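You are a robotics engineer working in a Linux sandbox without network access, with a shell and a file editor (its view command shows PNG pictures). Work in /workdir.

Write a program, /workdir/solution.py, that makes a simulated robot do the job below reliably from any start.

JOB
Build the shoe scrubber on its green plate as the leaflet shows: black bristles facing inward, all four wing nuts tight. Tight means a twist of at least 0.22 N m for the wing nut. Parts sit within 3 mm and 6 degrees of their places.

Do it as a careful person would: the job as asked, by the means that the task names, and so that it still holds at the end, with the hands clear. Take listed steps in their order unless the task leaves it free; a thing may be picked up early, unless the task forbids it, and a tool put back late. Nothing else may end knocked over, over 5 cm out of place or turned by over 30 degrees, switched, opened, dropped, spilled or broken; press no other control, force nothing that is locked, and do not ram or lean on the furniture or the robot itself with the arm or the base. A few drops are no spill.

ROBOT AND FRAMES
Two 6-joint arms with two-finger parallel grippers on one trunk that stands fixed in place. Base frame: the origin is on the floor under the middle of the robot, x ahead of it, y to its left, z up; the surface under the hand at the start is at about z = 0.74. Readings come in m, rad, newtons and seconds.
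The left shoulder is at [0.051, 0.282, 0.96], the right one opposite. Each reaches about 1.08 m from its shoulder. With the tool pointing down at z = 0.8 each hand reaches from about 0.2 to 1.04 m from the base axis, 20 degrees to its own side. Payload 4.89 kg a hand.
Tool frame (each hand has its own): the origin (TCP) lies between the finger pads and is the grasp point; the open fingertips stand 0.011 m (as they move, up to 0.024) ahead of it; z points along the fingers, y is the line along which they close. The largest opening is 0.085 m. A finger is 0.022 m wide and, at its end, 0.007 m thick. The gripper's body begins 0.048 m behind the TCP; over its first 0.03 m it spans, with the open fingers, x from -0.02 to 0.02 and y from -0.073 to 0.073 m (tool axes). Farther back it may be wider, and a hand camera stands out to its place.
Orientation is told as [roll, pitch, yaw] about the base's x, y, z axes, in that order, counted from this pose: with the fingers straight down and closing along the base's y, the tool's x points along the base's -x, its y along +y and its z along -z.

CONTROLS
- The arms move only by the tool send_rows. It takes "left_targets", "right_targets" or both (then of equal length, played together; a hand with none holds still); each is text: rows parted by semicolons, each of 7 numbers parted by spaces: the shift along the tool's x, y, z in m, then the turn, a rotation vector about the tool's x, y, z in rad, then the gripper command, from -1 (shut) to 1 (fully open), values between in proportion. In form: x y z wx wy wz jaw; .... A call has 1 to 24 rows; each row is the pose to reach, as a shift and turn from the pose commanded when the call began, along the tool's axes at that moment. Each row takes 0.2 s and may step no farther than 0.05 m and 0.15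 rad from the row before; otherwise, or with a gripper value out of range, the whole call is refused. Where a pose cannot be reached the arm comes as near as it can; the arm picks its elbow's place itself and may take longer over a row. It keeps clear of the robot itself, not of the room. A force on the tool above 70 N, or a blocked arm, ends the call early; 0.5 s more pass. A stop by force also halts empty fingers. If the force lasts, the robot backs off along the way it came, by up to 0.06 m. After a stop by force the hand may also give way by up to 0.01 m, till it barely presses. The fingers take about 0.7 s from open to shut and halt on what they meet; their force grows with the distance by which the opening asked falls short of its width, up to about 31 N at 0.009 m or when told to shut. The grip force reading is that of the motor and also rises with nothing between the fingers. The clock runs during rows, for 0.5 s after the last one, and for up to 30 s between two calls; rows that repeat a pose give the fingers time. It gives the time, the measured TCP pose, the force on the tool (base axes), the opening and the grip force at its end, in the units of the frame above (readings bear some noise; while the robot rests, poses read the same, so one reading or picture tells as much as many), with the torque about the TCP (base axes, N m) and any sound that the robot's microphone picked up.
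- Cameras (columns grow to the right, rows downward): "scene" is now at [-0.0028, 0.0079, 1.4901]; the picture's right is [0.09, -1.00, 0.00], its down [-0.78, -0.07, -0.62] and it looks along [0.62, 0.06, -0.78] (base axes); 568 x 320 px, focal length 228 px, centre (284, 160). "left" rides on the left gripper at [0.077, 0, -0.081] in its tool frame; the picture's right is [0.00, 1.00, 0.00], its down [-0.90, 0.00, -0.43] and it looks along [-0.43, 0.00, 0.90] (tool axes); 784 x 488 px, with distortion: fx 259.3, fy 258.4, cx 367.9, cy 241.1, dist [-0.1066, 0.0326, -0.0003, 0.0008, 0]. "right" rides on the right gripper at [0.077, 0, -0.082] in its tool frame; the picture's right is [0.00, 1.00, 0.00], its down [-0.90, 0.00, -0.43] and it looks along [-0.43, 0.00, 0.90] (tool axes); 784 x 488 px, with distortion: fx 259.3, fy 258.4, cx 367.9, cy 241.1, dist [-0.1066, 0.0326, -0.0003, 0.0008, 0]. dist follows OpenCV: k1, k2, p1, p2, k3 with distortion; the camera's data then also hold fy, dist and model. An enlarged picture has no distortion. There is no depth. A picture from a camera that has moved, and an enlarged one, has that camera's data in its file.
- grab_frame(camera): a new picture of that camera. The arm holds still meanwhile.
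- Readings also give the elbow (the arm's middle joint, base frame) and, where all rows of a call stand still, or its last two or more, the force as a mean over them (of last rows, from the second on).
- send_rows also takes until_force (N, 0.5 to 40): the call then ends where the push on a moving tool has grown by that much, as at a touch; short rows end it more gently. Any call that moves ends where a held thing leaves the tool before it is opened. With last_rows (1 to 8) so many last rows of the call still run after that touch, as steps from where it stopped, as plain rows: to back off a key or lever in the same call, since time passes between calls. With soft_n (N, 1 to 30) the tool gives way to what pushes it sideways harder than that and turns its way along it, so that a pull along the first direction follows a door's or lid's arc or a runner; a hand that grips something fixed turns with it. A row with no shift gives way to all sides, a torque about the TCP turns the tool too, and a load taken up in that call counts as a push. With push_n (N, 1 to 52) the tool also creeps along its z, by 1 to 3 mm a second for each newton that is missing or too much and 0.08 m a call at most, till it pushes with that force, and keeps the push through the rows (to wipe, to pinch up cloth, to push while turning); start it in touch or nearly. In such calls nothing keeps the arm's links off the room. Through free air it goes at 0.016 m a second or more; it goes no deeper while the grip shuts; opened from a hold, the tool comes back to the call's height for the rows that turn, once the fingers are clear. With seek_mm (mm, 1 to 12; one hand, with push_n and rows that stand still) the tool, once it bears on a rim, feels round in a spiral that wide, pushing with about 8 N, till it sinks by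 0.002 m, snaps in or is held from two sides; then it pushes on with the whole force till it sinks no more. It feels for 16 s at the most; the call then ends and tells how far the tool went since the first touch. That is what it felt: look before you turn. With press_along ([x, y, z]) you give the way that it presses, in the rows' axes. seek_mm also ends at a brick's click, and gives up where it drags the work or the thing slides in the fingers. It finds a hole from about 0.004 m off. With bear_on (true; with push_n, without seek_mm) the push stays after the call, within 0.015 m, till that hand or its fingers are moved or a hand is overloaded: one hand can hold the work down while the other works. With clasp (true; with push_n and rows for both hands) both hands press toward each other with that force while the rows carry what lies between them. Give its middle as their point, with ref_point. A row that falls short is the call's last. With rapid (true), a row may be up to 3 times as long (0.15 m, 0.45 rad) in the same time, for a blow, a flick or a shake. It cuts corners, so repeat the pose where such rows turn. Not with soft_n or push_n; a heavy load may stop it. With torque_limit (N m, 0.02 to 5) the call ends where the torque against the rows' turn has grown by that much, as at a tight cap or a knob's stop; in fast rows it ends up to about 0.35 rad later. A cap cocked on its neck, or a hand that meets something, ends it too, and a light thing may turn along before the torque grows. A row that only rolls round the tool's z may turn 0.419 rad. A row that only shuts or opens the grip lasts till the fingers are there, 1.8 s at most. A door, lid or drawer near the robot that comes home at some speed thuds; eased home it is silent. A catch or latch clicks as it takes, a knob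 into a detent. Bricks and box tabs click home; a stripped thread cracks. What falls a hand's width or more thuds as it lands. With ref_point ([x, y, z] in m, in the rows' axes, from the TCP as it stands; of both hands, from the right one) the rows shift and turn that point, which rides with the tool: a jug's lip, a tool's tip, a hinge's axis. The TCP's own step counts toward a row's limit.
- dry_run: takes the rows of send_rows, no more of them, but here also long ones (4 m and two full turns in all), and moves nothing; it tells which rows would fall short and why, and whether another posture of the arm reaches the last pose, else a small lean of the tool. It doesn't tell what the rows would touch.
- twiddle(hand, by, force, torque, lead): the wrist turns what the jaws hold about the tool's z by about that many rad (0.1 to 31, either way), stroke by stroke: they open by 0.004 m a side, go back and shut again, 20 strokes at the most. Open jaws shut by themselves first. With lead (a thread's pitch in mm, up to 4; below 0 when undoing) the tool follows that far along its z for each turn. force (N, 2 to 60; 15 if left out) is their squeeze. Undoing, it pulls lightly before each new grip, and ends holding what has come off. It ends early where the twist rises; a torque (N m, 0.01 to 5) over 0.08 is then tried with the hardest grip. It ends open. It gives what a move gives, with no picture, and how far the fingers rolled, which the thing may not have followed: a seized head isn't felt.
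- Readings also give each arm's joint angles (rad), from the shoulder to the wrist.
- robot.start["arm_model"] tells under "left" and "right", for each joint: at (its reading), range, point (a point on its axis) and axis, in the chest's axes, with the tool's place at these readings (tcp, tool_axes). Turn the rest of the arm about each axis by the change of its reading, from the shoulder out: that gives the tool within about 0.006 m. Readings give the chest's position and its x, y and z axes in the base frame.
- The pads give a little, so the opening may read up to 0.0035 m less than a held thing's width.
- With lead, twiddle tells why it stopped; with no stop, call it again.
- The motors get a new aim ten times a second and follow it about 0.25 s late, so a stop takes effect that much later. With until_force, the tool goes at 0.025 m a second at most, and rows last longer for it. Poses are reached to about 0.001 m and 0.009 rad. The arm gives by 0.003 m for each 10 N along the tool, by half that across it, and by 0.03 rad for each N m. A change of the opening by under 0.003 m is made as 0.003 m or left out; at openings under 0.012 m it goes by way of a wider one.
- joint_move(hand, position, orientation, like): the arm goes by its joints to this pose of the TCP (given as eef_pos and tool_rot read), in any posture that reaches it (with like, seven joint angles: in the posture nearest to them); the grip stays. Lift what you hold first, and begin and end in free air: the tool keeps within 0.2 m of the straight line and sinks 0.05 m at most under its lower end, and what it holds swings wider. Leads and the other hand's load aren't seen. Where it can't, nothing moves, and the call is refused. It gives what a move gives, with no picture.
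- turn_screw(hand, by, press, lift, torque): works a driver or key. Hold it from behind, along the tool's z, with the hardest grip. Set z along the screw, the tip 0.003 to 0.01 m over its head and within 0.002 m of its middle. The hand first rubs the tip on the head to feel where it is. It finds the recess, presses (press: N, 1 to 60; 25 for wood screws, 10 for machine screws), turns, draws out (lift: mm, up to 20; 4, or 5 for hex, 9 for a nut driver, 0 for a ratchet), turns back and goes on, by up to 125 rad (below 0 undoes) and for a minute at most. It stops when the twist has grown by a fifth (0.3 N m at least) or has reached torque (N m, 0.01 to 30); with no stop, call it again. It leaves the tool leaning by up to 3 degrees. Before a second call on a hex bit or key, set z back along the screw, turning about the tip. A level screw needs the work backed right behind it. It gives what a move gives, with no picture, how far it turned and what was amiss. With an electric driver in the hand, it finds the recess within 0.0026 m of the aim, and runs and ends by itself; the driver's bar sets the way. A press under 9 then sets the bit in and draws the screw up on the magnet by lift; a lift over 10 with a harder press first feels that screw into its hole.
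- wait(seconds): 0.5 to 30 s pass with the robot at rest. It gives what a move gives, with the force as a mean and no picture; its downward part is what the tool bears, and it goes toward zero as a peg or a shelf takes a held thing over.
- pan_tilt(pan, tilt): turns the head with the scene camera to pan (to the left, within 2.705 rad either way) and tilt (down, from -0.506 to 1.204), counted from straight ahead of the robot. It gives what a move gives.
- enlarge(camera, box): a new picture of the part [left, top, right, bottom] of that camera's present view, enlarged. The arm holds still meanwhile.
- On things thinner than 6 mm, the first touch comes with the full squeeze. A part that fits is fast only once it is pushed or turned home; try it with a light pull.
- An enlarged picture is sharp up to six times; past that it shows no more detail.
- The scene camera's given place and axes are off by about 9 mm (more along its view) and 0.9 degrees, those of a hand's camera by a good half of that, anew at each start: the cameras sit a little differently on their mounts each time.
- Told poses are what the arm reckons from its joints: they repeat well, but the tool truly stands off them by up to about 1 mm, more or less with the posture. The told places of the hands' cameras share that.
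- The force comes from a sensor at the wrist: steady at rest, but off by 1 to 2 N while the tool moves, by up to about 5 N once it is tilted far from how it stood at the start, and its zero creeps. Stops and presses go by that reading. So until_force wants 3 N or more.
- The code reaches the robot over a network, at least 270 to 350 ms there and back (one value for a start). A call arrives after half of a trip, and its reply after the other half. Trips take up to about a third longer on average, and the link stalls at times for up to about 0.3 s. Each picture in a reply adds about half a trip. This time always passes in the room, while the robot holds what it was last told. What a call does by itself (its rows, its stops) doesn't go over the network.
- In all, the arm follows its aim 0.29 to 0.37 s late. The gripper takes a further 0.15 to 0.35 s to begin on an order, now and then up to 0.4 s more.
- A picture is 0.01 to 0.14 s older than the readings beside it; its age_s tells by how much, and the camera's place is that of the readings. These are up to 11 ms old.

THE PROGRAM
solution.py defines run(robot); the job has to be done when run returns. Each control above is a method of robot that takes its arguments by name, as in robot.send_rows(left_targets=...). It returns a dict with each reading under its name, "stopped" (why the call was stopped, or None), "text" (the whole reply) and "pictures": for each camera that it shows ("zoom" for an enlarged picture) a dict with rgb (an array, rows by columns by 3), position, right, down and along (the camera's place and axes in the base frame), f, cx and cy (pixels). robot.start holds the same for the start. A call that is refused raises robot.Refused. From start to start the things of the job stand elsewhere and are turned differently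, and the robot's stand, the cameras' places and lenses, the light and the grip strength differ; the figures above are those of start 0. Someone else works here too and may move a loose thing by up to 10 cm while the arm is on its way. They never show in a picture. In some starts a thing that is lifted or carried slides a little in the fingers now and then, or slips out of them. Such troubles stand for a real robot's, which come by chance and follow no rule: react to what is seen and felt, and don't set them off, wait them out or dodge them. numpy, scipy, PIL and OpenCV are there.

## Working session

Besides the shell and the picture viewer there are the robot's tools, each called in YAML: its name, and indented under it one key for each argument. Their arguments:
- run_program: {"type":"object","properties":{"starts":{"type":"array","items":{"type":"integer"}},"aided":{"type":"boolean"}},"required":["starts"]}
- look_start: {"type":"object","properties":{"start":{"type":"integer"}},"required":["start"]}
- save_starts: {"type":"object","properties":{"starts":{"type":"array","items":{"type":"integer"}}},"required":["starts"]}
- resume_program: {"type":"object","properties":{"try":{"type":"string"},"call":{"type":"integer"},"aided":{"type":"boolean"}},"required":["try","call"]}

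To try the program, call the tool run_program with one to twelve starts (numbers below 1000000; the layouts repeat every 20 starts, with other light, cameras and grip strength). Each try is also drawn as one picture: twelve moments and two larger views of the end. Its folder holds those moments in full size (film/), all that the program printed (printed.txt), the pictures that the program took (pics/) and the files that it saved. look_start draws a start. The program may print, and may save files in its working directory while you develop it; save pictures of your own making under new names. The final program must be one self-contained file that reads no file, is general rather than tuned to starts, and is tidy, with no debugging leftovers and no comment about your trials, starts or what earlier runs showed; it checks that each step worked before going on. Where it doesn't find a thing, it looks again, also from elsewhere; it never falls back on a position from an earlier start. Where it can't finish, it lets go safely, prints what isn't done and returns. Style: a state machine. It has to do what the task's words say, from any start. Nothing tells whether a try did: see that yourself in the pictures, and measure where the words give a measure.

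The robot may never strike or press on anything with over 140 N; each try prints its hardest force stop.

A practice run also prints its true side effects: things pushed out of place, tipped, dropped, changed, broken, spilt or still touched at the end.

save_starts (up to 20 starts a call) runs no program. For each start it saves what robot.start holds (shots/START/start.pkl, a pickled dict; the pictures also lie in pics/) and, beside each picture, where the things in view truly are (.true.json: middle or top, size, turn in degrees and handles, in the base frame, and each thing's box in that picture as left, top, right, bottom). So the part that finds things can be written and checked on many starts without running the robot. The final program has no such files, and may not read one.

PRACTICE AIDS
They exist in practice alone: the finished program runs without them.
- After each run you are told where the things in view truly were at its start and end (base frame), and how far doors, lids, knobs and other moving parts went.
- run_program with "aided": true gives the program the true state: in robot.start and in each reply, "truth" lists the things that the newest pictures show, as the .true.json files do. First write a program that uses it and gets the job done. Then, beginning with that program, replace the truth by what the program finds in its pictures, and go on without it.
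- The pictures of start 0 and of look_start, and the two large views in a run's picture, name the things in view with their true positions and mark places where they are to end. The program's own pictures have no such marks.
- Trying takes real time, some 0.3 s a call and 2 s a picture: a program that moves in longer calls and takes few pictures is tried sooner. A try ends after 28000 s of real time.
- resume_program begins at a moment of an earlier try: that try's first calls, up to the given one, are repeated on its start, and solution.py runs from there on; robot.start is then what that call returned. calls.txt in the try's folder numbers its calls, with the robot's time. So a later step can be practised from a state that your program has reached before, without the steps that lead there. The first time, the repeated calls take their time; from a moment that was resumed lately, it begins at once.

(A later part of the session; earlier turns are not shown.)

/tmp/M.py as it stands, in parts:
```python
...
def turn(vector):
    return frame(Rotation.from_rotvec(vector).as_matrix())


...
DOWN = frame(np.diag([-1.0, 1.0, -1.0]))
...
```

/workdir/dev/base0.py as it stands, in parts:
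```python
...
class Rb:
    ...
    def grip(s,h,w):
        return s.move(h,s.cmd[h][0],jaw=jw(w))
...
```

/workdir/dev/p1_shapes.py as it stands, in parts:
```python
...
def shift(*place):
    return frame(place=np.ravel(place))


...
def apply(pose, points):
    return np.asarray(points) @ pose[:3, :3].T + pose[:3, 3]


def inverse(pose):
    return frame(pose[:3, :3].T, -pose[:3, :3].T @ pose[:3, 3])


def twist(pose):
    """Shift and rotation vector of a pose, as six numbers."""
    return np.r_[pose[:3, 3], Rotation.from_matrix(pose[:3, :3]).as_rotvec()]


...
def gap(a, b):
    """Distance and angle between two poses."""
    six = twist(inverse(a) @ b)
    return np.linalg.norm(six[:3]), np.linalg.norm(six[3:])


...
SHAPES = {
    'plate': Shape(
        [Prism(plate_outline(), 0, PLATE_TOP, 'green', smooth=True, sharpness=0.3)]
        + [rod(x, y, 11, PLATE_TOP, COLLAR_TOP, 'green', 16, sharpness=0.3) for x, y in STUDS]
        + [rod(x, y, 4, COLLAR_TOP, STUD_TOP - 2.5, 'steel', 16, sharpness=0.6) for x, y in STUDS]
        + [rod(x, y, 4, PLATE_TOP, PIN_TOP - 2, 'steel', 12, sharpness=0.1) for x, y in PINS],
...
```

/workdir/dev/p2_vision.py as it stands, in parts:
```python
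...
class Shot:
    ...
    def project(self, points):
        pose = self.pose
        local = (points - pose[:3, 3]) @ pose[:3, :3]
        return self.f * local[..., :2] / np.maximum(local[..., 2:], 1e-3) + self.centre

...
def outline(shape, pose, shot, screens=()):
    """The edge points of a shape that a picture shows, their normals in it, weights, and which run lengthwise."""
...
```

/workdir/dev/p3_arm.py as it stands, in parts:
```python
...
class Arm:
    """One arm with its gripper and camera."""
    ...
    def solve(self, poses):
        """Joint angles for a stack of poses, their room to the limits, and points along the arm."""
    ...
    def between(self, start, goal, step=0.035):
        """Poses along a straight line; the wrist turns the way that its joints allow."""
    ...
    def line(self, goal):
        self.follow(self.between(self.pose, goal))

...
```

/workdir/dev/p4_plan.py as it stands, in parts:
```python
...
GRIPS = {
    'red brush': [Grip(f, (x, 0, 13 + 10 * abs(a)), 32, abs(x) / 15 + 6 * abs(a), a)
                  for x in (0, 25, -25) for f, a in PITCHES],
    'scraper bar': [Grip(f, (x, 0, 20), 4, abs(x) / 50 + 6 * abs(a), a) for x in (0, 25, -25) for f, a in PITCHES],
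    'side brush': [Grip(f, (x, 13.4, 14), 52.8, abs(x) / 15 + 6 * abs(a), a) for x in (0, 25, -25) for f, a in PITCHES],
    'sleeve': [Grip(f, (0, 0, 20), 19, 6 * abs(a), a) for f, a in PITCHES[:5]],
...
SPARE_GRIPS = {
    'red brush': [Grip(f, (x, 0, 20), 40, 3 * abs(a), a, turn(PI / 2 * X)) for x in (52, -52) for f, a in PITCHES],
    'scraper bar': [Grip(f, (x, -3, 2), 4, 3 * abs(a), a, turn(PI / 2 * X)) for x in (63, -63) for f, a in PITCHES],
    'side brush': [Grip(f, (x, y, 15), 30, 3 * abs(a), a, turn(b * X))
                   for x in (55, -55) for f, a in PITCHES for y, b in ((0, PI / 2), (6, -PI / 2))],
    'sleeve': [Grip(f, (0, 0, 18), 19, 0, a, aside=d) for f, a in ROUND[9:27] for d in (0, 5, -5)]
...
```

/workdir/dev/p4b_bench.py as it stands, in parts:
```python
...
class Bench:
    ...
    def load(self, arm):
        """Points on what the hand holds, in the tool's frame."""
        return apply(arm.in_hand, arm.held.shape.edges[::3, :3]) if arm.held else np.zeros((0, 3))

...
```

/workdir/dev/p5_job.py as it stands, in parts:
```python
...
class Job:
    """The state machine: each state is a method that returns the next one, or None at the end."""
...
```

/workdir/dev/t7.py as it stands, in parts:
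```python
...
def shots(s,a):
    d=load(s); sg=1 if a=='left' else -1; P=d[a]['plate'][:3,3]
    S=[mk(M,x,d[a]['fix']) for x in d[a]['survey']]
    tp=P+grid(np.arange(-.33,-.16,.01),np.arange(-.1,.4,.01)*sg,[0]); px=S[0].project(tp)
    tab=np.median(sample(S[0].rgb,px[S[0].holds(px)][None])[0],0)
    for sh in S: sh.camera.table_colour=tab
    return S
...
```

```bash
                if bench.view_from(arm, target, 0.4, DOWN, 0.12):
                    shots.append(arm.shoot(target + grid([-0.17, 0.19], [-0.22, 0.22], [0]), 0))
                    if arm.camera.table_colour is None:
                        arm.camera.learn_table(shots[-1], self.plate.pose)
        if self.surveys == 1:
            bench.room = Room([*shots, self.overview], self.plate.pose)
        self.find_plate(shots)
        known = [self.plate, *find_boards('tray', shots), *(seat.thing for seat in self.seats if seat.thing)]
        for kind in SEARCH_ORDER:
            wanted = sum(seat.kind == kind and not seat.thing for seat in self.seats)
            known += find(kind, shots, known, bench.room.holds, wanted) if wanted else []
        bench.things, self.thing = known, None
        return self.choose

    def find_plate(self, shots):
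        doubt = (0.002, 0.002, 1e-5, 1e-5, 1e-5, 0.01)
        pose, share = fit(self.plate.shape, self.plate.pose, shots, doubt, screens=self.plate_screens())
        if share < 0.4:
            plates = find_boards('plate', shots)
            if not plates:
                raise Trouble('the plate is not to be seen')
            pose = min((plates[0].pose @ same for same in HALF_TURNS), key=lambda new: gap(new, pose)[1])
        self.move_plate(pose)

    # ------------------------------------------------------------ states: fetching a part

    def choose(self):
        """Takes on the part for the leaflet's next step that is easiest to get at."""
        if not self.open_seats:
            return self.finish
        kind = self.open_seats[0].kind
        things = self.loose(kind)
        plans = [(self.best_pick(thing), thing) for thing in ([self.thing] if self.thing in things else things)]
        plan, self.thing = min(plans, key=lambda pair: pair[0][0], default=((np.inf,), None))
        if np.isinf(plan[0]):
            raise Trouble('no %s is %s' % (kind, 'in reach' if things else 'in sight'))
        self.arm = plan[1]
        return self.inspect

    def inspect(self):
        """Looks at the part closely from two sides, and plans the grip."""
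        arm, thing, shots = self.arm, self.thing, []
        for yaw in (-0.8, 0.8):
            if self.bench.view_from(arm, thing.middle, 0.17 + thing.shape.radius, turn(yaw * Z) @ DOWN, 0.4):
                shots.append(arm.shoot(thing.corners, 0.03))
        pose, quality = examine(thing, shots, self.others(thing))
        if quality < 0.5:
            raise Trouble('the %s is not where it was' % thing.kind)
        thing.pose = pose
        plan = self.best_pick(thing)
        if np.isinf(plan[0]):
            raise Trouble('there is no room to grip the %s' % thing.kind)
        self.arm, self.grip, thing.pose, self.lean = plan[1:]
        return self.pick

    def pick(self):
        """Checks from just above that the part is still there, then takes it."""
        arm, thing, grip, bench = self.arm, self.thing, self.grip, self.bench
        self.picks += 1
        if self.picks > MOST_PICKS:
            raise Trouble('too many picks')
        hold = grip.pose @ about(grip.point, self.lean * X)
        up = upward(thing.pose @ hold)
        above = shift(0.05 * up) @ thing.pose @ hold
        opening = bench.opening_for(thing.pose @ hold, grip.width + 0.02 * abs(self.lean), thing)
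        wide = np.isfinite(bench.hand_price(above[None], FULL_OPENING, 0, None)[0])
        arm.set_jaws(FULL_OPENING if wide else opening)
        bench.travel(arm, above)
        pose, quality = settle(thing.kind, thing.pose, [arm.shoot(thing.corners, 0.01)],
                               screens_of(self.others(thing)), (0.0015, 0.0015, 0.0004, 0.01, 0.01, 0.02))
        if quality < 0.45 or gap(pose, thing.pose)[0] > 0.004:
            raise Trouble('the %s has moved' % thing.kind)
        thing.pose, tool = pose, pose @ hold
        arm.set_jaws(opening)
        arm.line_exactly(shift(0.04 * up) @ tool)
        if arm.feel(tool) and (arm.pose - tool)[2, 3] > 0.002:
            raise Trouble('the fingers met something on the way to the %s' % thing.kind)
        self.take(arm, thing, grip, self.lean)
        bench.things.remove(thing)
        arm.line(at_height(arm.pose, bench.floor(arm, [arm.pose])))
        return self.carry

    def take(self, arm, thing, grip, lean=0.0):
        """Shuts the jaws on a part, which centres it and turns it flat to the pads."""
        arm.set_jaws(0)
        if not arm.holds(grip.width):
            arm.set_jaws(grip.width + SLACKS[-2])
            raise Trouble('the jaws did not shut on the %s as they should' % thing.kind)
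        off = apply(inverse(arm.pose) @ thing.pose @ grip.pose, grip.point) - grip.point
        arm.held, arm.grip, arm.in_hand = thing, grip, shift(off * (1, 0, 1)) @ inverse(grip.pose)

    def carry(self):
        """Sees how the part sits in the hand and decides where it goes."""
        arm, kind = self.arm, self.arm.held.kind
        clear = self.measure_held(arm)
        outlets = [outlet for outlet in self.outlets(arm, kind) if clear or outlet[1] == self.set_down]
        _, state, self.goal = self.onward(arm, kind, arm.grip, arm.in_hand, outlets)
        if not state:
            raise Trouble('there is no place for the %s' % kind)
        return state

    def let_go(self, arm):
        """Opens the jaws as far as there is room and draws the hand up."""
        thing = arm.held
        thing.pose = arm.pose @ arm.in_hand
        arm.set_jaws(self.bench.opening_for(arm.pose, arm.grip.width))
        arm.held = None
        self.bench.things.append(thing)
        arm.line(shift(0.04 * upward(arm.pose)) @ arm.pose)

    def set_down(self):
        """Puts the part on the bare table, to be taken anew."""
        arm = self.arm
        self.bench.travel(arm, shift(0.035 * Z) @ self.goal @ inverse(arm.in_hand))
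        self.measure_held(arm)
        tool = self.goal @ inverse(arm.in_hand)
        arm.line(shift(0.02 * Z) @ tool)
        if not arm.feel(shift(-0.005 * Z) @ tool):
            raise Trouble('the %s did not meet the table' % arm.held.kind)
        self.let_go(arm)
        return self.choose

    def hand_over(self):
        """The other hand takes a tipped part by its upright grip."""
        giver, thing, bench = self.arm, self.arm.held, self.bench
        taker = bench.other(giver)
        bench.travel(giver, self.goal @ inverse(giver.in_hand))
        self.measure_held(giver)
        thing.pose, outlets = giver.pose @ giver.in_hand, self.outlets(taker, thing.kind)
        options = [(grip.price + bench.rate(taker, (pose @ grip.pose)[None], grip.width)[0]
                    + self.onward(taker, thing.kind, grip, inverse(grip.pose), outlets)[0], grip, pose)
                   for grip in GRIPS[thing.kind] for pose in [thing.pose @ same for same in ALIKE[thing.kind]]
                   if np.linalg.norm(apply(pose @ grip.pose, grip.point) - apply(giver.pose, giver.grip.point)) > 0.07]
        price, grip, thing.pose = min(options, key=lambda option: option[0], default=(np.inf, None, thing.pose))
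        if np.isinf(price):
            raise Trouble('the other hand cannot take the %s' % thing.kind)
        bench.travel(taker, thing.pose @ grip.pose @ shift(-0.06 * Z))
        taker.set_jaws(FULL_OPENING)
        thing.pose, quality = settle(thing.kind, thing.pose, [taker.shoot(thing.corners, 0.01)],
                                     [(gripper_outline(round(giver.width / MM)), giver.pose)], (0.0015,) * 3 + (0.02,) * 3)
        if quality < 0.4:
            raise Trouble('the other hand does not see the %s' % thing.kind)
        taker.set_jaws(grip.width + SLACKS[0])
        taker.line_exactly(thing.pose @ grip.pose @ shift(-0.03 * Z))
        if taker.feel(thing.pose @ grip.pose):
            raise Trouble('the other hand met something')
        self.take(taker, thing, grip)
        giver.set_jaws(giver.grip.width + SLACKS[0])
        giver.held, self.arm = None, taker
        giver.line(giver.pose @ shift(-0.06 * Z))
        bench.park(giver)
        return self.carry

    # ------------------------------------------------------------ states: building in

    def sight(self, arm, depth_doubt):
        """From just over the seat, measures the part in the hand and the plate with the same camera."""
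        shape, plate, goal = arm.held.shape, self.plate, self.goal
        inward = goal[:3, 1] * np.copysign(0.03, goal[:3, 1] @ (plate.pose - goal)[:3, 3])
        tool = shift(inward * (arm.held.kind not in SMALL)) @ goal @ inverse(arm.in_hand)
        self.bench.travel(arm, at_height(tool, self.bench.floor(arm, [tool]) + 0.003))
        if not self.measure_held(arm, depth_doubt):
            raise Trouble('the %s is not made out in the hand' % arm.held.kind)
        posts = apply(plate.pose, MARKS)
        nearest = posts[np.argmin(np.linalg.norm(posts - apply(goal, self.seat.drop * Z), axis=1)
                                  if arm.held.kind in SMALL else
                                  np.linalg.norm(posts[:, :2] - (arm.pose @ arm.mount)[:2, 3], axis=1))]
        screens = self.plate_screens() + [(shape, arm.pose @ arm.in_hand)]
        wide = arm.shoot(plate.corners)
        pose, share = fit(plate.shape, plate.pose, [wide], (0.002, 0.002, 0.0005, 1e-5, 1e-5, 0.01), screens=screens)
        if share < 0.35:
            raise Trouble('the plate is not where it was')
        pose, _ = fit(plate.shape, pose, [arm.shoot([nearest, nearest - 0.012 * Z], 0.008)],
                      (0.0007, 0.0007, 0.0001, 1e-5, 1e-5, 1e-5), screens=screens, reaches=(1, 0.7, 0.5, 0.3, 0.3))
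        self.goal = pose @ inverse(plate.pose) @ goal
        self.move_plate(frame(pose[:3, :3], (*pose[:2, 3], TABLE)))

    def insert(self):
        """Lowers the part over its pins or studs, by feel; where it sticks, lifts it and measures again."""
        arm, kind = self.arm, self.arm.held.kind
        self.seat = seat = min(self.open_seats, key=lambda seat: gap(self.plate.pose @ seat.pose, self.goal)[0])
        allowance = seat.drop - 0.004 if kind == 'wing nut' else 0.003
        depth_doubt = 0.004
        for attempt in range(4):
            self.sight(arm, depth_doubt)
            tool = self.goal @ inverse(arm.in_hand)
            if np.isinf(self.bench.rate(arm, tool[None], arm.grip.width)[0]):
                raise Trouble('the %s has slid too far in the fingers' % kind)
            arm.line(at_height(tool, arm.pose[2, 3]))
            arm.line_exactly(shift((seat.drop + 0.005) * Z) @ tool)
            for force in (4, 8):
                touched = arm.feel(shift(-0.004 * Z) @ tool, force)
                left = (arm.pose - tool)[2, 3]
                if not allowance < left < seat.drop - 0.004:
                    break
            if not arm.holds(arm.grip.width):
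                raise Trouble('the %s has left the fingers' % kind)
            if touched and left < allowance:
                if kind == 'wing nut':
                    return self.tighten
                self.let_go(arm)
                return self.verify
        raise Trouble('the %s does not go home' % kind)

    def tighten(self):
        raise SystemExit

    def verify(self):
        """Checks in a picture that the part sits as the leaflet shows."""
        arm, thing, seat = self.arm, self.thing, self.seat
        shots = []
        for yaw in (0.8, -0.8):
            if self.bench.view_from(arm, thing.middle, 0.19 + thing.shape.radius, turn(yaw * Z) @ DOWN, 0.4):
                shots.append(arm.shoot(thing.corners, 0.03))
            pose, quality = settle(thing.kind, thing.pose, shots, screens_of(self.others(thing)),
                                   (0.002, 0.002, 0.002, 0.03, 0.03, 0.03))
            if quality > 0.45 and seat.takes(Thing(thing.kind, pose), self.plate.pose):
                thing.pose = min(seat.poses(self.plate.pose), key=lambda home: gap(home, pose)[1])
                seat.thing, seat.done = thing, True
                print('%s built in' % thing.kind)
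                return self.choose
        print('the %s is not home' % thing.kind)
        return self.choose

    # ------------------------------------------------------------ states: trouble and the end

    def recover(self):
        """Frees the hands, then looks at everything anew."""
        if self.uncalibrated:
            return self.locate
        for arm in self.arms:
            if arm.held and not arm.holds(arm.grip.width):
                arm.held = None
            if not arm.held and gap(arm.pose, arm.park)[0] > 0.02:
                arm.line(arm.pose @ shift(-0.03 * Z))
        for arm in self.arms:
            if arm.held:
                self.arm, kind = arm, arm.held.kind
                outlets = [outlet for outlet in self.outlets(arm, kind) if outlet[1] == self.set_down]
                _, state, self.goal = self.onward(arm, kind, arm.grip, arm.in_hand, outlets)
                if not state:
                    raise Trouble('there is no place for the %s' % kind)
                self.set_down()
        return self.survey

    def finish(self):
        for arm in self.arms:
            self.bench.park(arm)
        missing = [seat.kind for seat in self.seats if not seat.done]
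        print('Not done: ' + ', '.join(missing) if missing else 'The shoe scrubber is built.')


def run(robot):
    Job(robot).run()
E
python - <<'E'
s=open('/workdir/dev/p2b_find.py').read()
a=s.index("def lying("); b=s.index("def rested(")
s=s[:a]+'''def resting(kind, rotation, place, level):
    """The pose of a thing, turned so, that touches a level with its middle over the place."""
    shape = SHAPES[kind]
    pose = rotation @ shift(-shape.middle)
    return shift(*place[:2], level - apply(pose, shape.corners)[:, 2].min()) @ pose


'''+s[b:]
s=s.replace("""    poses = [pose for level in levels for pose in lying(kind, yaws, place, level)]
""","""    poses = [resting(kind, turn(yaw * Z) @ rest, place, level) for level in levels
             for k, rest in enumerate(RESTS[kind]) for yaw in (yaws[:1] if (kind, k) == ('sleeve', 0) else yaws)]
""")
s=s.replace("MAP_X, MAP_Y = np",'''def examine(thing, shots, known):
    """A roughly known thing's pose from close views, and how well they bear it out."""
    kind, middle = thing.kind, thing.shape.middle
    size = {'scraper bar': (0.21, 0), 'sleeve': (0, 0), 'wing nut': (0, 0)}.get(kind, (0.135, 0))
    tries = [settle(kind, thing.pose @ about(middle, roll * X), shots, screens_of(known)) for roll in (0, 0.17, -0.17)]
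    tries.append(identify(kind, (thing.middle, np.arctan2(*thing.pose[1::-1, 0]), size), shots, known))
    pose, quality = max(tries, key=lambda pair: pair[1])
    return rested(kind, pose), quality


MAP_X, MAP_Y = np''')
open('/workdir/dev/p2b_find.py','w').write(s)
s=open('/workdir/dev/p2_vision.py').read()
s=s.replace("def calibrate(camera",'''def rough_plate(shot):
    """The plate's pose in one picture of an uncalibrated camera; its pins tell which way it lies."""
    patch = green_patch(shot, TABLE + PLATE_TOP * MM)
    if not patch:
        raise Trouble('the plate is not under the hand')
    poses = [shift(*patch[0], TABLE) @ turn((patch[2] + yaw) * Z) for yaw in (0, PI / 2)]
    return max(poses, key=lambda pose: sum(contrast for _, _, contrast in find_marks(shot, pose, 0.02)))


def calibrate(camera''')
open('/workdir/dev/p2_vision.py','w').write(s)
E
grep -n "truth" ../runs/*/printed.txt | head -3; ls ../runs/007_start0 ../runs/010_start6; head -5 ../runs/010_start6/calls.txt | cut -c1-200
```

```text
../runs/001_start0/printed.txt:42:truth : [{'name': 'green scrubber plate', 'centre': [0.612, 0.112, 0.789], 'size': [0.24, 0.216, 0.098], 'yaw': -92.0, 'tilt': 0, 'foot_top_z': [0.74, 0.838]}, {'name': 'red bottom brush', 'centre': [0.672, 0.282, 0.769], 'size': [0.032, 0.192, 0.04], 'yaw': -90.0, 'tilt': 0, 'foot_top_z': [0.749, 0.789]}, {'name': 'red bottom brush', 'centre': [0.672, 0.346, 0.769], 'size': [0.032, 0.192, 0.04], 'yaw': -90.0, 'tilt': 0, 'foot_top_z': [0.749, 0.789]}, {'name': 'red bottom brush', 'centre': [0.672, 0.41, 0.769], 'size': [0.032, 0.192, 0.04], 'yaw': -90.0, 'tilt': 0, 'foot_top_z': [0.749, 0.789]}, {'name': 'scraper bar', 'centre': [0.708, 0.513, 0.765], 'size': [0.212, 0.02, 0.034], 'yaw': 21.0, 'tilt': 10, 'foot_top_z': [0.74,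 0.79]}, {'name': 'black side brush', 'centre': [0.672, -0.08, 0.764], 'size': [0.053, 0.2, 0.03], 'yaw': -90.0, 'tilt': 0, 'foot_top_z': [0.749, 0.779]}, {'name': 'scraper bar', 'centre': [0.67, -0.27, 0.766], 'size': [0.212, 0.02, 0.034], 'yaw': 0.0, 'tilt': 0, 'foot_top_z': [0.749, 0.783]}, {'name': 'black side brush', 'centre': [0.671, -0.188, 0.764], 'size': [0.053, 0.2, 0.03], 'yaw': 75.0, 'tilt': 0, 'foot_top_z': [0.749, 0.779]}, {'name': 'spacer sleeve', 'centre': [0.359, 0.348, 0.755], 'size': [0.019, 0.019, 0.03], 'yaw': -157.0, 'tilt': 0, 'foot_top_z': [0.74, 0.77]}, {'name': 'spacer sleeve', 'centre': [0.473, 0.358, 0.755], 'size': [0.019, 0.019, 0.03], 'yaw': 9.0, 'tilt': 0, 'foot_top_z': [0.74, 0.77]}, {'name': 'spacer sleeve', 'centre': [0.466, 0.313, 0.755], 'size': [0.019, 0.019, 0.03], 'yaw': -103.0, 'tilt': 0, 'foot_top_z': [0.74, 0.77]}, {'name': 'spacer sleeve', 'centre': [0.535, 0.394, 0.764], 'size': [0.019, 0.019, 0.03], 'yaw': -105.0, 'tilt': 0, 'foot_top_z': [0.749, 0.779]}, {'name': 'wing nut', 'centre': [0.495, -0.203, 0.748], 'size': [0.039, 0.016, 0.022], 'yaw': 13.0, 'tilt': 86, 'foot_top_z': [0.733, 0.763]}, {'name': 'wing nut', 'centre': [0.474, -0.14, 0.748], 'size': [0.039, 0.016, 0.022], 'yaw': 91.0, 'tilt': 90, 'foot_top_z': [0.74, 0.756]}, {'name': 'wing nut', 'centre': [0.527, -0.327, 0.748], 'size': [0.039, 0.016, 0.022], 'yaw': 149.0, 'tilt': 90, 'foot_top_z': [0.74, 0.756]}, {'name': 'wing nut', 'centre': [0.449, -0.258, 0.748], 'size': [0.039, 0.016, 0.022], 'yaw': 109.0, 'tilt': 90, 'foot_top_z': [0.74, 0.756]}]
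../runs/006_start0/printed.txt:2:   truth {'name': 'black side brush', 'centre': [0.672, -0.08, 0.764], 'size': [0.053, 0.2, 0.03], 'yaw': -90.0, 'tilt': 0, 'foot_top_z': [0.749, 0.779]}
../runs/006_start0/printed.txt:6:   truth {'name': 'black side brush', 'centre': [0.672, -0.08, 0.764], 'size': [0.053, 0.2, 0.03], 'yaw': -90.0, 'tilt': 0, 'foot_top_z': [0.749, 0.779]}
../runs/007_start0:
calls.txt
film
film.png
pics
printed.txt
solution.py

../runs/010_start6:
calls.txt
film
film.png
pics
printed.txt
solution.py
1 1.8 s pan_tilt
2 2.0 s grab_frame
3 4.1 s pan_tilt
4 4.4 s grab_frame
5 6.8 s pan_tilt
```

```bash
cd /workdir/dev && cat > dbg.py <<'E'


# ======================================================================= development only
import pickle, time, traceback, os
LOG = open('log.txt', 'w', buffering=1)
def log(*a): print(*a, file=LOG)
def r(v, k=1000, n=1): return np.round(np.asarray(v) * k, n).tolist()
class Spy:
    def __init__(s, robot): s.r, s.n, s.truth, s.start, s.Refused, s.clock, s.pics = robot, 0, [], robot.start, robot.Refused, 0, 0
    def __getattr__(s, name):
        def call(**k):
            s.n += 1
            out = getattr(s.r, name)(**k)
            s.truth = out.get('truth') or s.truth; s.clock = out.get('clock', s.clock)
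            if name == 'send_rows':
                h = 'left' if 'left_targets' in k else 'right'
                opts = {a: b for a, b in k.items() if 'targets' not in a}
                if opts or out['stopped']:
                    log('    #%d' % s.n, h[0], opts, 'pos', r(out[h + '_eef_pos']), 'F', out[h + '_ft_force'], 'T', out[h + '_torque'], 'w', r(out[h + '_width']), (out['stopped'] or '')[:90])
                snd = [l for l in out['text'].split('\n') if 'sound' in l.lower() or 'heard' in l.lower()]
                if snd: log('    #%d' % s.n, snd)
            return out
        return call
NAMES = {'red brush': 'red bottom brush', 'side brush': 'black side brush', 'sleeve': 'spacer sleeve', 'plate': 'green scrubber plate'}
def vs(kind, pose):
    c = apply(pose, SHAPES[kind].middle)
    T = [t for t in SPY.truth if t['name'] == NAMES.get(kind, kind)]
    out = 'at %s tilt %.0f' % (r(c, 1000, 0), np.degrees(np.arccos(np.clip(pose[2, 2], -1, 1))))
    if T:
        t = min(T, key=lambda t: np.linalg.norm(c - t['centre']))
        out += ' err %s true tilt %d' % (r(c - t['centre']), t['tilt'])
    return out
def wrap(owner, name, after):
    get = (lambda: owner[name]) if isinstance(owner, dict) else (lambda: getattr(owner, name))
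    f = get()
    def g(*a, **k):
        out = f(*a, **k); after(out, *a, **k); return out
    g.__name__ = f.__name__
    owner.__setitem__(name, g) if isinstance(owner, dict) else setattr(owner, name, g)
def overlay(tag, shot, items):
    im = cv2.resize(np.uint8(shot.rgb), None, fx=1, fy=1)
    for shape, pose in items:
        p, n, w, _ = outline(shape, pose, shot)
        for q, nn in zip(shot.project(p), n):
            t = np.array([nn[1], -nn[0]]) * 1.5
            cv2.line(im, tuple(np.int32((q - t) * 16)), tuple(np.int32((q + t) * 16)), (0, 255, 0), 1, cv2.LINE_AA, 4)
    cv2.imwrite('o_%04d_%s.jpg' % (SPY.n, tag), im[..., ::-1])
LAST = {}
wrap(Arm, 'shoot', lambda out, arm, *a, **k: LAST.update(shot=out, shots=(LAST.get('shots', []) + [out])[-8:]))
wrap(globals(), 'calibrate', lambda out, cam, shots, plate: log('  calibrate', len(shots), 'fix', r(twist(cam.fix)), r(twist(out[0])), 'misfit', r(out[1], 1000, 2)))
def _ex(out, thing, shots, known):
    log('  examine', thing.kind, 'q %.2f' % out[1], 'moved', r(gap(thing.pose, out[0])[0]), vs(thing.kind, out[0]))
    if shots: overlay('examine', shots[-1], [(thing.shape, out[0])])
wrap(globals(), 'examine', _ex)
def _se(out, kind, pose, shots, screens, doubt=None):
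    if doubt is not None:
        log('  settle', kind, 'q %.2f' % out[1], 'moved', r((out[0] - pose)[:3, 3]), vs(kind, out[0]))
        if shots: overlay('settle', shots[-1], [(SHAPES[kind], out[0])])
wrap(globals(), 'settle', _se)
def _fit(out, shape, pose, shots, doubt, axes=None, screens=(), reaches=None):
    LAST['share'] = out[1]; LAST['best'] = max(LAST.get('best', 0), out[1])
    if shape is SHAPES['plate']:
        log('  plate share %.2f' % out[1], 'moved', r(twist(out[0] @ inverse(pose))[5:]), r((out[0] - pose)[:3, 3]), vs('plate', out[0]))
        if len(shots) == 1: overlay('plate', shots[0], [(shape, out[0])])
wrap(globals(), 'fit', _fit)
wrap(Arm, 'shoot', lambda *a, **k: LAST.update(best=0))
def _mh(out, job, arm, *a):
    log('  held', out, 'share %.2f' % LAST['best'], 'off', r(twist(arm.in_hand @ arm.grip.pose @ shift(arm.grip.point)) - np.r_[arm.grip.point, 0, 0, 0]), 'w', r(arm.width), vs(arm.held.kind, arm.pose @ arm.in_hand))
    overlay('held', LAST['shot'], [(arm.held.shape, arm.pose @ arm.in_hand)])
wrap(Job, 'measure_held', _mh)
def _bp(out, job, thing):
    log('  plan', thing.kind, r(thing.middle, 1000, 0), 'price %.1f' % out[0], *([out[1].name, 'spare' * (out[2] not in GRIPS[thing.kind]), 'tool z', r((out[3] @ out[2].pose)[:3, 2], 1, 2), 'lean', out[4]] if len(out) > 1 else []))
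wrap(Job, 'best_pick', _bp)
def _sv(out, job):
    log('  room', {k: r(v) for k, v in vars(job.bench.room).items()})
    for t in job.bench.things: log('   ', t.kind, 'q %.2f' % getattr(t, 'quality', 0), vs(t.kind, t.pose))
wrap(Job, 'survey', _sv)
wrap(Arm, 'line_exactly', lambda out, arm, goal: log('  exact', r(twist(inverse(goal) @ arm.pose))))
wrap(Arm, 'set_jaws', lambda out, arm, o: log('  jaws', r(o), r(arm.width)))
SHARED = list(SHAPES.values()) + [g for d in (GRIPS, SPARE_GRIPS) for v in d.values() for g in v]
INDEX = {id(o): k for k, o in enumerate(SHARED)}
class Out(pickle.Pickler):
    def persistent_id(s, o):
        if o is SPY: return 'robot'
        if isinstance(o, type) and globals().get(o.__name__) is o: return o.__name__
        if isinstance(o, Terrain): return 'none'
        return INDEX.get(id(o))
class In(pickle.Unpickler):
    def persistent_load(s, k): return SPY if k == 'robot' else None if k == 'none' else globals()[k] if isinstance(k, str) else SHARED[k]
def entered(name):
    f = getattr(Job, name)
    def g(job):
        log('%s #%d t=%.0f cpu=%.0f' % (name, SPY.n, SPY.clock, time.process_time()))
        if name in SAVE:
            for a in job.arms: a.reading = {k: v for k, v in a.reading.items() if k not in ('pictures', 'truth')}
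            keep, job.overview = job.overview, job.overview if job.surveys == 0 else None
            for a in job.arms + [job]:
                c = a.head if a is job else a.camera
                c.lens = dict(c.lens, rgb=np.broadcast_to(np.uint8(0), c.lens['rgb'].shape[:2] + (0,)))
            Out(open('s_%04d_%s.pkl' % (SPY.n, name), 'wb')).dump(job); job.overview = keep
        if name in STOP and job.picks >= STOP[name]: raise SystemExit
        try: return f(job)
        except (Trouble, SPY.Refused) as t: log('  TROUBLE', t); raise
    g.__name__ = name; setattr(Job, name, g)
SAVE = ('survey', 'choose', 'tighten', 'hand_over', 'insert', 'recover')
for _n in 'locate calibrate survey choose inspect pick carry set_down hand_over insert tighten verify recover finish'.split(): entered(_n)
def run(robot):
    global SPY
    SPY = Spy(robot)
    try:
        if RESUME:
            job = In(open(RESUME, 'rb')).load(); SPY.n = int(os.path.basename(RESUME).split('_')[1])
            if job.bench: job.bench.mapped = None, None
            first = getattr(job, RESUME.split('_', 3)[-1][:-4])
            def locate(): del job.locate; return first
            job.locate = locate
        else: job = Job(SPY)
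        job.run()
    except SystemExit: pass
    except Exception: log(traceback.format_exc()); print(traceback.format_exc()[-600:])
E
cat > ../build.sh <<'E'
#!/bin/bash
# build.sh [final | dev [STOP dict] [resume pickle]]
cd /workdir/dev
cat p1_shapes.py p2_vision.py p2b_find.py p3_arm.py p4_plan.py p4b_bench.py p5_job.py > ../solution.py
if [ "$1" != final ]; then
  echo "STOP = dict($2); RESUME = '$3'" >> ../solution.py; cat dbg.py >> ../solution.py
  [ -n "$4" ] && cat $4 >> ../solution.py
fi
python -m py_compile ../solution.py
E
chmod +x ../build.sh; cd ..; ./build.sh dev "recover=0"; python -m pyflakes solution.py 2>&1 | head
```

```text
python3.13: No module named pyflakes
```

run_program:
  starts: [0]
  aided: true

```text
start 0: the program ran to its end; ended at 422 s after 225 calls; force stops 0; side effects: none; picture: runs/012_start0/film.png
truly, at the start (base frame, m): green scrubber plate middle [0.612, 0.112, 0.789], turned -92.0 degrees; red bottom brush middle [0.672, 0.282, 0.769], turned -90.0 degrees; red bottom brush middle [0.672, 0.346, 0.769], turned -90.0 degrees; red bottom brush middle [0.672, 0.41, 0.769], turned -90.0 degrees; scraper bar middle [0.708, 0.513, 0.765], turned 21.0 degrees; black side brush middle [0.672, -0.08, 0.764], turned -90.0 degrees; scraper bar middle [0.67, -0.27, 0.766], turned 0.0 degrees; black side brush middle [0.671, -0.188, 0.764], turned 75.0 degrees; spacer sleeve middle [0.359, 0.348, 0.755], turned -157.0 degrees; spacer sleeve middle [0.473, 0.358, 0.755], turned 9.0 degrees; spacer sleeve middle [0.466, 0.313, 0.755], turned -103.0 degrees; spacer sleeve middle [0.535, 0.394, 0.764], turned -105.0 degrees; wing nut middle [0.495, -0.203, 0.748], turned 13.0 degrees; wing nut middle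 [0.474, -0.14, 0.748], turned 91.0 degrees; wing nut middle [0.527, -0.327, 0.748], turned 149.0 degrees; wing nut middle [0.449, -0.258, 0.748], turned 109.0 degrees
truly, at the end (base frame, m): green scrubber plate middle [0.612, 0.112, 0.789], turned -92.0 degrees; red bottom brush middle [0.399, 0.093, 0.76], turned -120.0 degrees; red bottom brush middle [0.614, 0.162, 0.77], turned -92.0 degrees; red bottom brush middle [0.613, 0.112, 0.77], turned -92.0 degrees; scraper bar middle [0.708, 0.513, 0.765], turned 21.0 degrees; black side brush middle [0.672, -0.08, 0.764], turned -90.0 degrees; scraper bar middle [0.67, -0.27, 0.766], turned 0.0 degrees; black side brush middle [0.671, -0.188, 0.764], turned 75.0 degrees; spacer sleeve middle [0.359, 0.348, 0.755], turned -157.0 degrees; spacer sleeve middle [0.473, 0.358, 0.755], turned 9.0 degrees; spacer sleeve middle [0.466, 0.313, 0.755], turned -103.0 degrees; spacer sleeve middle [0.535, 0.394, 0.764], turned -105.0 degrees; wing nut middle [0.495, -0.203, 0.748], turned 13.0 degrees; wing nut middle [0.474, -0.14, 0.748], turned 91.0 degrees; wing nut middle [0.527, -0.327, 0.748], turned 149.0 degrees; wing nut middle [0.449, -0.258, 0.748], turned 109.0 degrees
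red brush built in
red brush built in
pick: the red brush has moved
```

```bash
cd /workdir && cat runs/012_start0/log.txt | cut -c1-210
```

```text
locate #0 t=0 cpu=1
calibrate #4 t=7 cpu=1
  calibrate 6 fix [6.3, 2.8, -0.1, -0.9, -2.4, 0.4] [612.2, 110.6, 740.4, 0.0, 0.0, 1533.2] misfit 0.29
calibrate #17 t=35 cpu=1
  calibrate 6 fix [-4.7, -2.7, -6.6, -4.6, -1.7, -2.4] [611.6, 113.1, 739.9, 0.0, 0.0, 1535.3] misfit 0.23
survey #31 t=68 cpu=2
  plate share 0.89 moved [0.8] [0.1, -0.2, 0.0] at [612.0, 110.0, 788.0] tilt 0 err [0.3, -1.6, -1.2] true tilt 0
  room {'right': -506.0, 'left': 714.0, 'front': 238.0, 'back': 1022.0, 'foot': 818.0, 'leaflet': [-102.0, 342.0]}
    plate q 0.00 at [612.0, 110.0, 788.0] tilt 0 err [0.3, -1.6, -1.2] true tilt 0
    tray q 0.00 at [642.0, 379.0, 750.0] tilt 0
    tray q 0.00 at [642.0, -171.0, 750.0] tilt 0
    side brush q 0.94 at [671.0, -189.0, 764.0] tilt 180 err [-0.0, -1.3, -0.4] true tilt 0
    side brush q 0.92 at [672.0, -81.0, 763.0] tilt 0 err [0.2, -0.9, -0.5] true tilt 0
    red brush q 0.87 at [672.0, 344.0, 769.0] tilt 0 err [0.3, -1.9, 0.0] true tilt 0
    red brush q 0.86 at [672.0, 408.0, 769.0] tilt 0 err [0.4, -2.1, 0.1] true tilt 0
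    red brush q 0.83 at [672.0, 280.0, 769.0] tilt 0 err [0.3, -1.5, 0.4] true tilt 0
    wing nut q 0.94 at [474.0, -141.0, 748.0] tilt 90 err [0.3, -1.0, -0.2] true tilt 90
    wing nut q 0.94 at [449.0, -259.0, 748.0] tilt 90 err [0.2, -0.7, 0.2] true tilt 90
    wing nut q 0.88 at [527.0, -329.0, 749.0] tilt 90 err [-0.3, -1.6, 0.7] true tilt 90
    wing nut q 0.69 at [495.0, -203.0, 748.0] tilt 91 err [-0.3, 0.1, 0.4] true tilt 86
    sleeve q 0.97 at [467.0, 312.0, 755.0] tilt 0 err [0.5, -1.0, 0.5] true tilt 0
    sleeve q 0.95 at [473.0, 357.0, 755.0] tilt 0 err [0.2, -1.0, 0.3] true tilt 0
    sleeve q 0.94 at [359.0, 347.0, 755.0] tilt 0 err [0.4, -1.4, 0.4] true tilt 0
    sleeve q 0.91 at [536.0, 393.0, 764.0] tilt 0 err [0.6, -1.3, -0.2] true tilt 0
    scraper bar q 0.77 at [671.0, -271.0, 765.0] tilt 0 err [0.5, -1.4, -0.5] true tilt 0
    scraper bar q 0.74 at [707.0, 509.0, 767.0] tilt 4 err [-1.1, -3.7, 1.6] true tilt 10
choose #49 t=102 cpu=19
  plan red brush [672.0, 344.0, 769.0] price 2.2 left  tool z [0.0, 0.0, -1.0] lean 0
  plan red brush [672.0, 408.0, 769.0] price 2.1 left  tool z [-0.0, 0.0, -1.0] lean 0
  plan red brush [672.0, 280.0, 769.0] price 3.5 left  tool z [0.0, 0.0, -1.0] lean 0
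inspect #49 t=102 cpu=20
  examine red brush q 0.87 moved 1.0 at [672.0, 408.0, 770.0] tilt 0 err [0.3, -1.8, 1.0] true tilt 0
  plan red brush [672.0, 408.0, 770.0] price 2.0 left  tool z [-0.0, 0.0, -1.0] lean 0
pick #54 t=130 cpu=21
  jaws 85.2 85.2
  settle red brush q 0.86 moved [-0.1, 0.4, -0.0] at [672.0, 409.0, 770.0] tilt 0 err [0.2, -1.5, 1.0] true tilt 0
  jaws 52.0 52.4
  exact [-0.2, -0.2, -0.1, 5.4, 1.8, -4.6]
    #62 l {'until_force': 4} pos [672.1, 408.8, 781.0] F [-0.2, -0.5, 1.5] T [0.07, -0.02, 0.0] w 52.4 
  jaws 0 32.0
carry #64 t=149 cpu=21
  held True share 0.86 off [0.1, -0.4, 0.0, -0.7, -5.5, -6.3] w 32.0 at [672.0, 409.0, 815.0] tilt 0 err [-0.2, -0.4, 0.7] true tilt 0
insert #65 t=149 cpu=21
  held True share 0.87 off [0.5, -0.7, 0.4, -5.5, -3.6, -6.3] w 32.0 at [614.0, 140.0, 819.0] tilt 0 err [-0.3, -1.4, 1.6] true tilt 0
  plate share 0.87 moved [-0.0] [-0.4, 0.5, -0.2] at [612.0, 111.0, 788.0] tilt 0 err [-0.1, -1.1, -1.4] true tilt 0
  plate share 0.90 moved [0.0] [0.1, -0.1, -0.0] at [612.0, 111.0, 788.0] tilt 0 err [-0.1, -1.2, -1.4] true tilt 0
  exact [0.4, -0.3, 0.2, -0.5, 5.4, 2.8]
    #74 l {'until_force': 4} pos [613.0, 111.5, 782.0] F [-2.0, -0.2, 1.6] T [0.09, -0.29, 0.02] w 32.0 stopped in row 4 (left hand): the force on the tool changed by as much as was asked; the c
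  jaws 52.0 52.0
verify #76 t=164 cpu=22
  jaws 85.2 85.2
  settle red brush q 0.91 moved [0.4, -0.1, 0.2] at [613.0, 110.0, 771.0] tilt 1 err [-0.3, -1.7, 0.9] true tilt 0
choose #79 t=169 cpu=22
  plan red brush [672.0, 344.0, 769.0] price 12.3 left  tool z [0.0, 0.0, -1.0] lean 0
  plan red brush [672.0, 280.0, 769.0] price 13.7 left  tool z [0.0, 0.0, -1.0] lean 0
inspect #79 t=169 cpu=23
  examine red brush q 0.90 moved 1.1 at [672.0, 344.0, 770.0] tilt 0 err [0.4, -1.8, 1.1] true tilt 0
  plan red brush [672.0, 344.0, 770.0] price 12.1 left  tool z [-0.0, 0.0, -1.0] lean 0
pick #83 t=180 cpu=24
  jaws 85.2 85.2
  settle red brush q 0.85 moved [-0.4, 0.6, -0.0] at [672.0, 345.0, 770.0] tilt 0 err [-0.1, -1.2, 1.1] true tilt 0
  jaws 52.0 52.0
  exact [-0.4, 0.1, -0.4, 4.4, 0.2, -3.8]
    #91 l {'until_force': 4} pos [671.6, 344.9, 781.0] F [-0.6, -0.5, 1.0] T [0.08, -0.09, 0.01] w 52.0 
  jaws 0 32.0
carry #93 t=198 cpu=24
  held True share 0.83 off [-0.1, -0.3, 0.4, -0.3, -4.9, -2.1] w 32.0 at [671.0, 344.0, 814.0] tilt 0 err [-0.6, -0.3, 0.4] true tilt 0
set_down #94 t=198 cpu=24
  held True share 0.88 off [-0.5, -0.5, 0.1, -4.2, -8.9, 1.0] w 32.0 at [363.0, 18.0, 796.0] tilt 0 err [0.0, -0.3, 1.5] true tilt 0
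    #98 l {'until_force': 4} pos [362.4, 17.8, 772.4] F [0.0, -1.0, 1.5] T [0.09, -0.17, 0.02] w 32.0 stopped in row 7 (left hand): the force on the tool changed by as much as was asked; the c
  jaws 52.0 52.0
choose #100 t=211 cpu=24
  plan red brush [362.0, 17.0, 761.0] price 11.3 left  tool z [0.0, -0.0, -1.0] lean 0
inspect #100 t=211 cpu=24
  jaws 85.2 85.2
  examine red brush q 0.85 moved 0.8 at [362.0, 17.0, 761.0] tilt 0 err [0.2, -1.4, 0.9] true tilt 0
  plan red brush [362.0, 17.0, 761.0] price 11.3 left  tool z [-0.0, -0.0, -1.0] lean 0
pick #105 t=219 cpu=25
  jaws 85.2 85.2
  settle red brush q 0.82 moved [-0.4, 0.1, -0.0] at [362.0, 17.0, 761.0] tilt 0 err [-0.2, -1.3, 0.8] true tilt 0
  jaws 52.0 52.0
  exact [0.1, -0.5, 0.9, 3.3, 2.6, -0.5]
    #113 l {'until_force': 4} pos [362.0, 16.6, 772.6] F [-0.7, -1.2, 0.8] T [0.18, -0.1, 0.03] w 52.0 
  jaws 0 32.0
carry #115 t=237 cpu=26
  held True share 0.86 off [-0.0, -0.4, 0.6, -4.4, -2.7, 1.4] w 32.0 at [361.0, 17.0, 815.0] tilt 0 err [0.1, -0.4, 1.1] true tilt 0
insert #116 t=237 cpu=26
  held True share 0.93 off [0.5, -0.7, 1.1, -10.9, 10.1, 2.6] w 32.0 at [613.0, 130.0, 835.0] tilt 1 err [-0.4, -1.4, 0.2] true tilt 0
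  plate share 0.87 moved [-0.6] [0.1, 0.2, 0.1] at [612.0, 111.0, 788.0] tilt 0 err [0.0, -1.0, -1.2] true tilt 0
  plate share 0.00 moved [0.0] [0.0, 0.0, 0.0] at [612.0, 111.0, 788.0] tilt 0 err [0.0, -1.0, -1.2] true tilt 0
  exact [0.6, -0.0, 0.0, 7.0, 7.0, -1.9]
    #125 l {'until_force': 4} pos [614.4, 162.0, 782.7] F [-0.3, -0.4, 0.2] T [0.06, -0.03, 0.0] w 32.0 stopped in row 4 (left hand): the force on the tool changed by as much as was asked; the c
  jaws 37.0 37.2
verify #127 t=252 cpu=26
  jaws 85.2 84.8
  settle red brush q 0.91 moved [0.1, 0.1, -0.0] at [614.0, 161.0, 771.0] tilt 1 err [0.2, -1.2, 0.7] true tilt 0
choose #130 t=257 cpu=26
  plan red brush [672.0, 280.0, 769.0] price 12.4 left  tool z [0.0, 0.0, -1.0] lean 0
inspect #130 t=257 cpu=27
  examine red brush q 0.84 moved 0.6 at [672.0, 280.0, 770.0] tilt 0 err [0.1, -1.5, 0.9] true tilt 0
  plan red brush [672.0, 280.0, 770.0] price 12.4 left  tool z [-0.0, 0.0, -1.0] lean 0
pick #134 t=267 cpu=28
  jaws 85.2 84.8
  settle red brush q 0.83 moved [-0.4, 0.1, -0.0] at [672.0, 281.0, 770.0] tilt 0 err [-0.3, -1.4, 0.9] true tilt 0
  jaws 52.0 52.0
  exact [0.1, -0.0, -0.3, -6.9, 1.3, 3.5]
    #142 l {'until_force': 4} pos [672.2, 280.3, 780.4] F [-0.4, -0.6, 0.9] T [0.09, -0.06, 0.01] w 51.6 
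  jaws 0 32.0
carry #144 t=285 cpu=28
  held True share 0.89 off [0.4, -0.5, -0.1, -5.4, 1.3, 0.9] w 32.0 at [672.0, 280.0, 814.0] tilt 0 err [-0.2, -1.3, 0.4] true tilt 0
set_down #145 t=285 cpu=28
  held True share 0.94 off [0.3, -0.7, 0.1, -12.9, -2.7, 6.1] w 32.0 at [362.0, 17.0, 796.0] tilt 1 err [-0.6, -1.0, 0.5] true tilt 0
    #149 l {'until_force': 4} pos [362.7, 18.6, 771.7] F [-0.7, -1.4, 0.8] T [0.14, -0.14, -0.01] w 32.0 stopped in row 7 (left hand): the force on the tool changed by as much as was asked; the c
  jaws 52.0 52.0
choose #151 t=297 cpu=28
  plan red brush [362.0, 18.0, 761.0] price 11.3 left  tool z [-0.0, -0.0, -1.0] lean 0
inspect #151 t=297 cpu=29
  jaws 85.2 85.2
  examine red brush q 0.85 moved 0.6 at [362.0, 18.0, 761.0] tilt 0 err [0.5, -1.4, 0.9] true tilt 0
  plan red brush [362.0, 18.0, 761.0] price 11.3 left  tool z [-0.0, -0.0, -1.0] lean 0
pick #156 t=306 cpu=30
  jaws 85.2 85.2
  settle red brush q 0.80 moved [0.1, 0.1, -0.0] at [363.0, 18.0, 761.0] tilt 0 err [0.5, -1.3, 0.9] true tilt 0
  jaws 52.0 52.0
  exact [-0.1, 0.1, -0.3, -0.1, -0.6, -1.2]
    #164 l {'until_force': 4} pos [362.2, 17.8, 771.7] F [-0.5, -0.5, 0.8] T [0.09, -0.07, 0.01] w 52.0 
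  jaws 0 32.0
carry #166 t=325 cpu=30
  held True share 0.79 off [-0.2, -0.3, -0.4, -2.2, -3.5, -0.3] w 32.0 at [362.0, 17.0, 815.0] tilt 0 err [-0.0, -0.5, 0.4] true tilt 0
set_down #167 t=325 cpu=30
  held True share 0.95 off [-0.2, -0.7, 0.4, -11.7, 0.9, 6.1] w 32.0 at [362.0, 17.0, 795.0] tilt 1 err [-0.4, -1.3, 0.6] true tilt 1
    #171 l {'until_force': 4} pos [362.7, 18.9, 771.3] F [-0.9, -0.6, 1.0] T [0.07, -0.17, 0.01] w 32.0 stopped in row 7 (left hand): the force on the tool changed by as much as was asked; the c
  jaws 52.0 52.0
choose #173 t=334 cpu=30
  plan red brush [362.0, 18.0, 760.0] price 11.4 left  tool z [0.0, 0.0, -1.0] lean 0
inspect #173 t=334 cpu=30
  jaws 85.2 85.2
  examine red brush q 0.85 moved 0.8 at [362.0, 18.0, 761.0] tilt 0 err [0.4, -1.1, 0.8] true tilt 0
  plan red brush [362.0, 18.0, 761.0] price 11.3 left  tool z [-0.0, -0.0, -1.0] lean 0
pick #178 t=342 cpu=31
  jaws 85.2 85.2
  settle red brush q 0.82 moved [-0.2, 0.0, -0.0] at [362.0, 18.0, 761.0] tilt 0 err [0.2, -1.0, 0.7] true tilt 0
  jaws 52.0 52.0
  exact [0.7, 0.3, -0.5, -3.0, -6.1, -5.0]
    #186 l {'until_force': 4} pos [362.0, 18.5, 771.3] F [-0.5, -0.8, 1.2] T [0.12, -0.07, 0.01] w 52.0 
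  jaws 0 32.0
carry #188 t=362 cpu=32
  held True share 0.92 off [-0.5, -0.6, 0.1, -5.8, 1.6, 0.0] w 32.0 at [362.0, 17.0, 814.0] tilt 0 err [0.0, -1.0, -0.5] true tilt 0
set_down #189 t=362 cpu=32
  held True share 0.92 off [-0.5, -0.7, 0.2, -13.0, 4.6, 3.4] w 32.0 at [362.0, 18.0, 795.0] tilt 1 err [-0.1, -1.4, 0.5] true tilt 0
    #193 l {'until_force': 4} pos [362.3, 18.9, 771.6] F [-0.6, -1.0, -0.3] T [0.14, -0.07, 0.01] w 32.0 stopped in row 7 (left hand): the force on the tool changed by as much as was asked; the c
  jaws 52.0 52.0
choose #195 t=371 cpu=32
  plan red brush [362.0, 18.0, 760.0] price 11.3 left  tool z [-0.0, -0.0, -1.0] lean 0
inspect #195 t=371 cpu=32
  jaws 85.2 85.2
  examine red brush q 0.84 moved 0.5 at [363.0, 18.0, 761.0] tilt 0 err [-0.4, -0.5, 0.7] true tilt 0
  plan red brush [363.0, 18.0, 761.0] price 11.3 left  tool z [-0.0, -0.0, -1.0] lean 0
pick #200 t=379 cpu=33
  jaws 85.2 85.2
  settle red brush q 0.86 moved [-0.2, 0.2, -0.0] at [362.0, 18.0, 761.0] tilt 0 err [-0.6, -0.3, 0.7] true tilt 0
  jaws 52.0 52.0
  exact [-0.2, 0.1, 0.1, -9.2, -4.7, -0.8]
    #208 l {'until_force': 4} pos [362.1, 17.5, 772.1] F [-0.9, -0.8, 1.0] T [0.12, -0.11, 0.0] w 52.0 
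  jaws 0 32.0
carry #210 t=398 cpu=34
  held True share 0.82 off [0.0, -0.3, 0.4, 1.8, -7.2, -1.4] w 32.0 at [362.0, 17.0, 815.0] tilt 0 err [-0.3, -0.6, 0.3] true tilt 0
set_down #211 t=398 cpu=34
  held True share 0.93 off [0.0, -0.5, 0.5, -9.6, -3.0, 6.0] w 32.0 at [362.0, 18.0, 794.0] tilt 0 err [-0.4, -1.3, 0.2] true tilt 1
    #215 l {'until_force': 4} pos [363.0, 18.1, 772.1] F [-1.7, 0.4, 0.9] T [-0.09, -0.29, -0.01] w 32.0 stopped in row 7 (left hand): the force on the tool changed by as much as was asked; the c
  jaws 52.0 52.0
choose #217 t=407 cpu=34
  plan red brush [363.0, 18.0, 761.0] price 11.3 left  tool z [-0.0, -0.0, -1.0] lean 0
inspect #217 t=407 cpu=34
  jaws 85.2 85.2
  examine red brush q 0.86 moved 0.3 at [363.0, 17.0, 761.0] tilt 0 err [-0.3, -0.7, 0.7] true tilt 0
  plan red brush [363.0, 17.0, 761.0] price 11.3 left  tool z [-0.0, -0.0, -1.0] lean 0
pick #222 t=415 cpu=35
  jaws 85.2 85.2
  settle red brush q 0.00 moved [0.0, 0.0, -0.0] at [363.0, 17.0, 761.0] tilt 0 err [-36.3, -75.6, 0.7] true tilt 0
  TROUBLE the red brush has moved
recover #225 t=422 cpu=36
```

```bash
cd /workdir && cat > dev/x_servo.py <<'E'
def run(robot):
    arm = Arm(robot, 'left'); cmd = [arm.pose]
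    def go(goal, tag, step=0.035, **o):
        poses = arm.between(cmd[0], goal, step)
        rows = '; '.join(' '.join('%.5f' % v for v in np.r_[twist(inverse(cmd[0]) @ p), 1]) for p in poses)
        arm.reading = robot.send_rows(left_targets=rows, **o); cmd[0] = goal
        q = np.array(arm.reading['left_joint angles'])[[0, 1, 3, 4, 5, 6]]
        log('%-8s' % tag, r(twist(inverse(goal) @ arm.pose)), r(q - arm.solve(goal[None])[0][0], 1000, 0))
    P = shift(0.6, 0.12, 0.98) @ turn(1.2 * Z) @ DOWN
    go(P, 'start'); log(arm.reading['text'])
    for k in range(3): go(cmd[0], 'still')
    for k in range(4): go(shift(0, 0, -0.005) @ cmd[0], 'down5')
    for k in range(3): go(shift(0, 0, -0.008) @ cmd[0], 'feel8', 0.004, until_force=4)
    for k in range(4): go(shift(0.0003, 0, 0) @ cmd[0], 'x.3')
    for k in range(4): go(shift(0, 0.0003, 0) @ cmd[0], 'y.3')
    for k in range(4): go(cmd[0] @ turn(0.002 * Z), 'rz2')
    for k in range(4): go(cmd[0] @ turn(-0.002 * Z), 'rz-2')
    for k in range(2):
        go(shift(0, 0, 0.04) @ cmd[0], 'up40'); go(shift(0, 0, -0.04) @ cmd[0], 'down40')
        go(shift(0, 0.03, 0) @ cmd[0], 'y30'); go(shift(0, -0.03, 0) @ cmd[0], 'y-30')
    arm.reading = robot.wait(seconds=2); log('wait', r(twist(inverse(cmd[0]) @ arm.pose)))
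E
./build.sh dev "" "" x_servo.py
```

```text
(no output)
```

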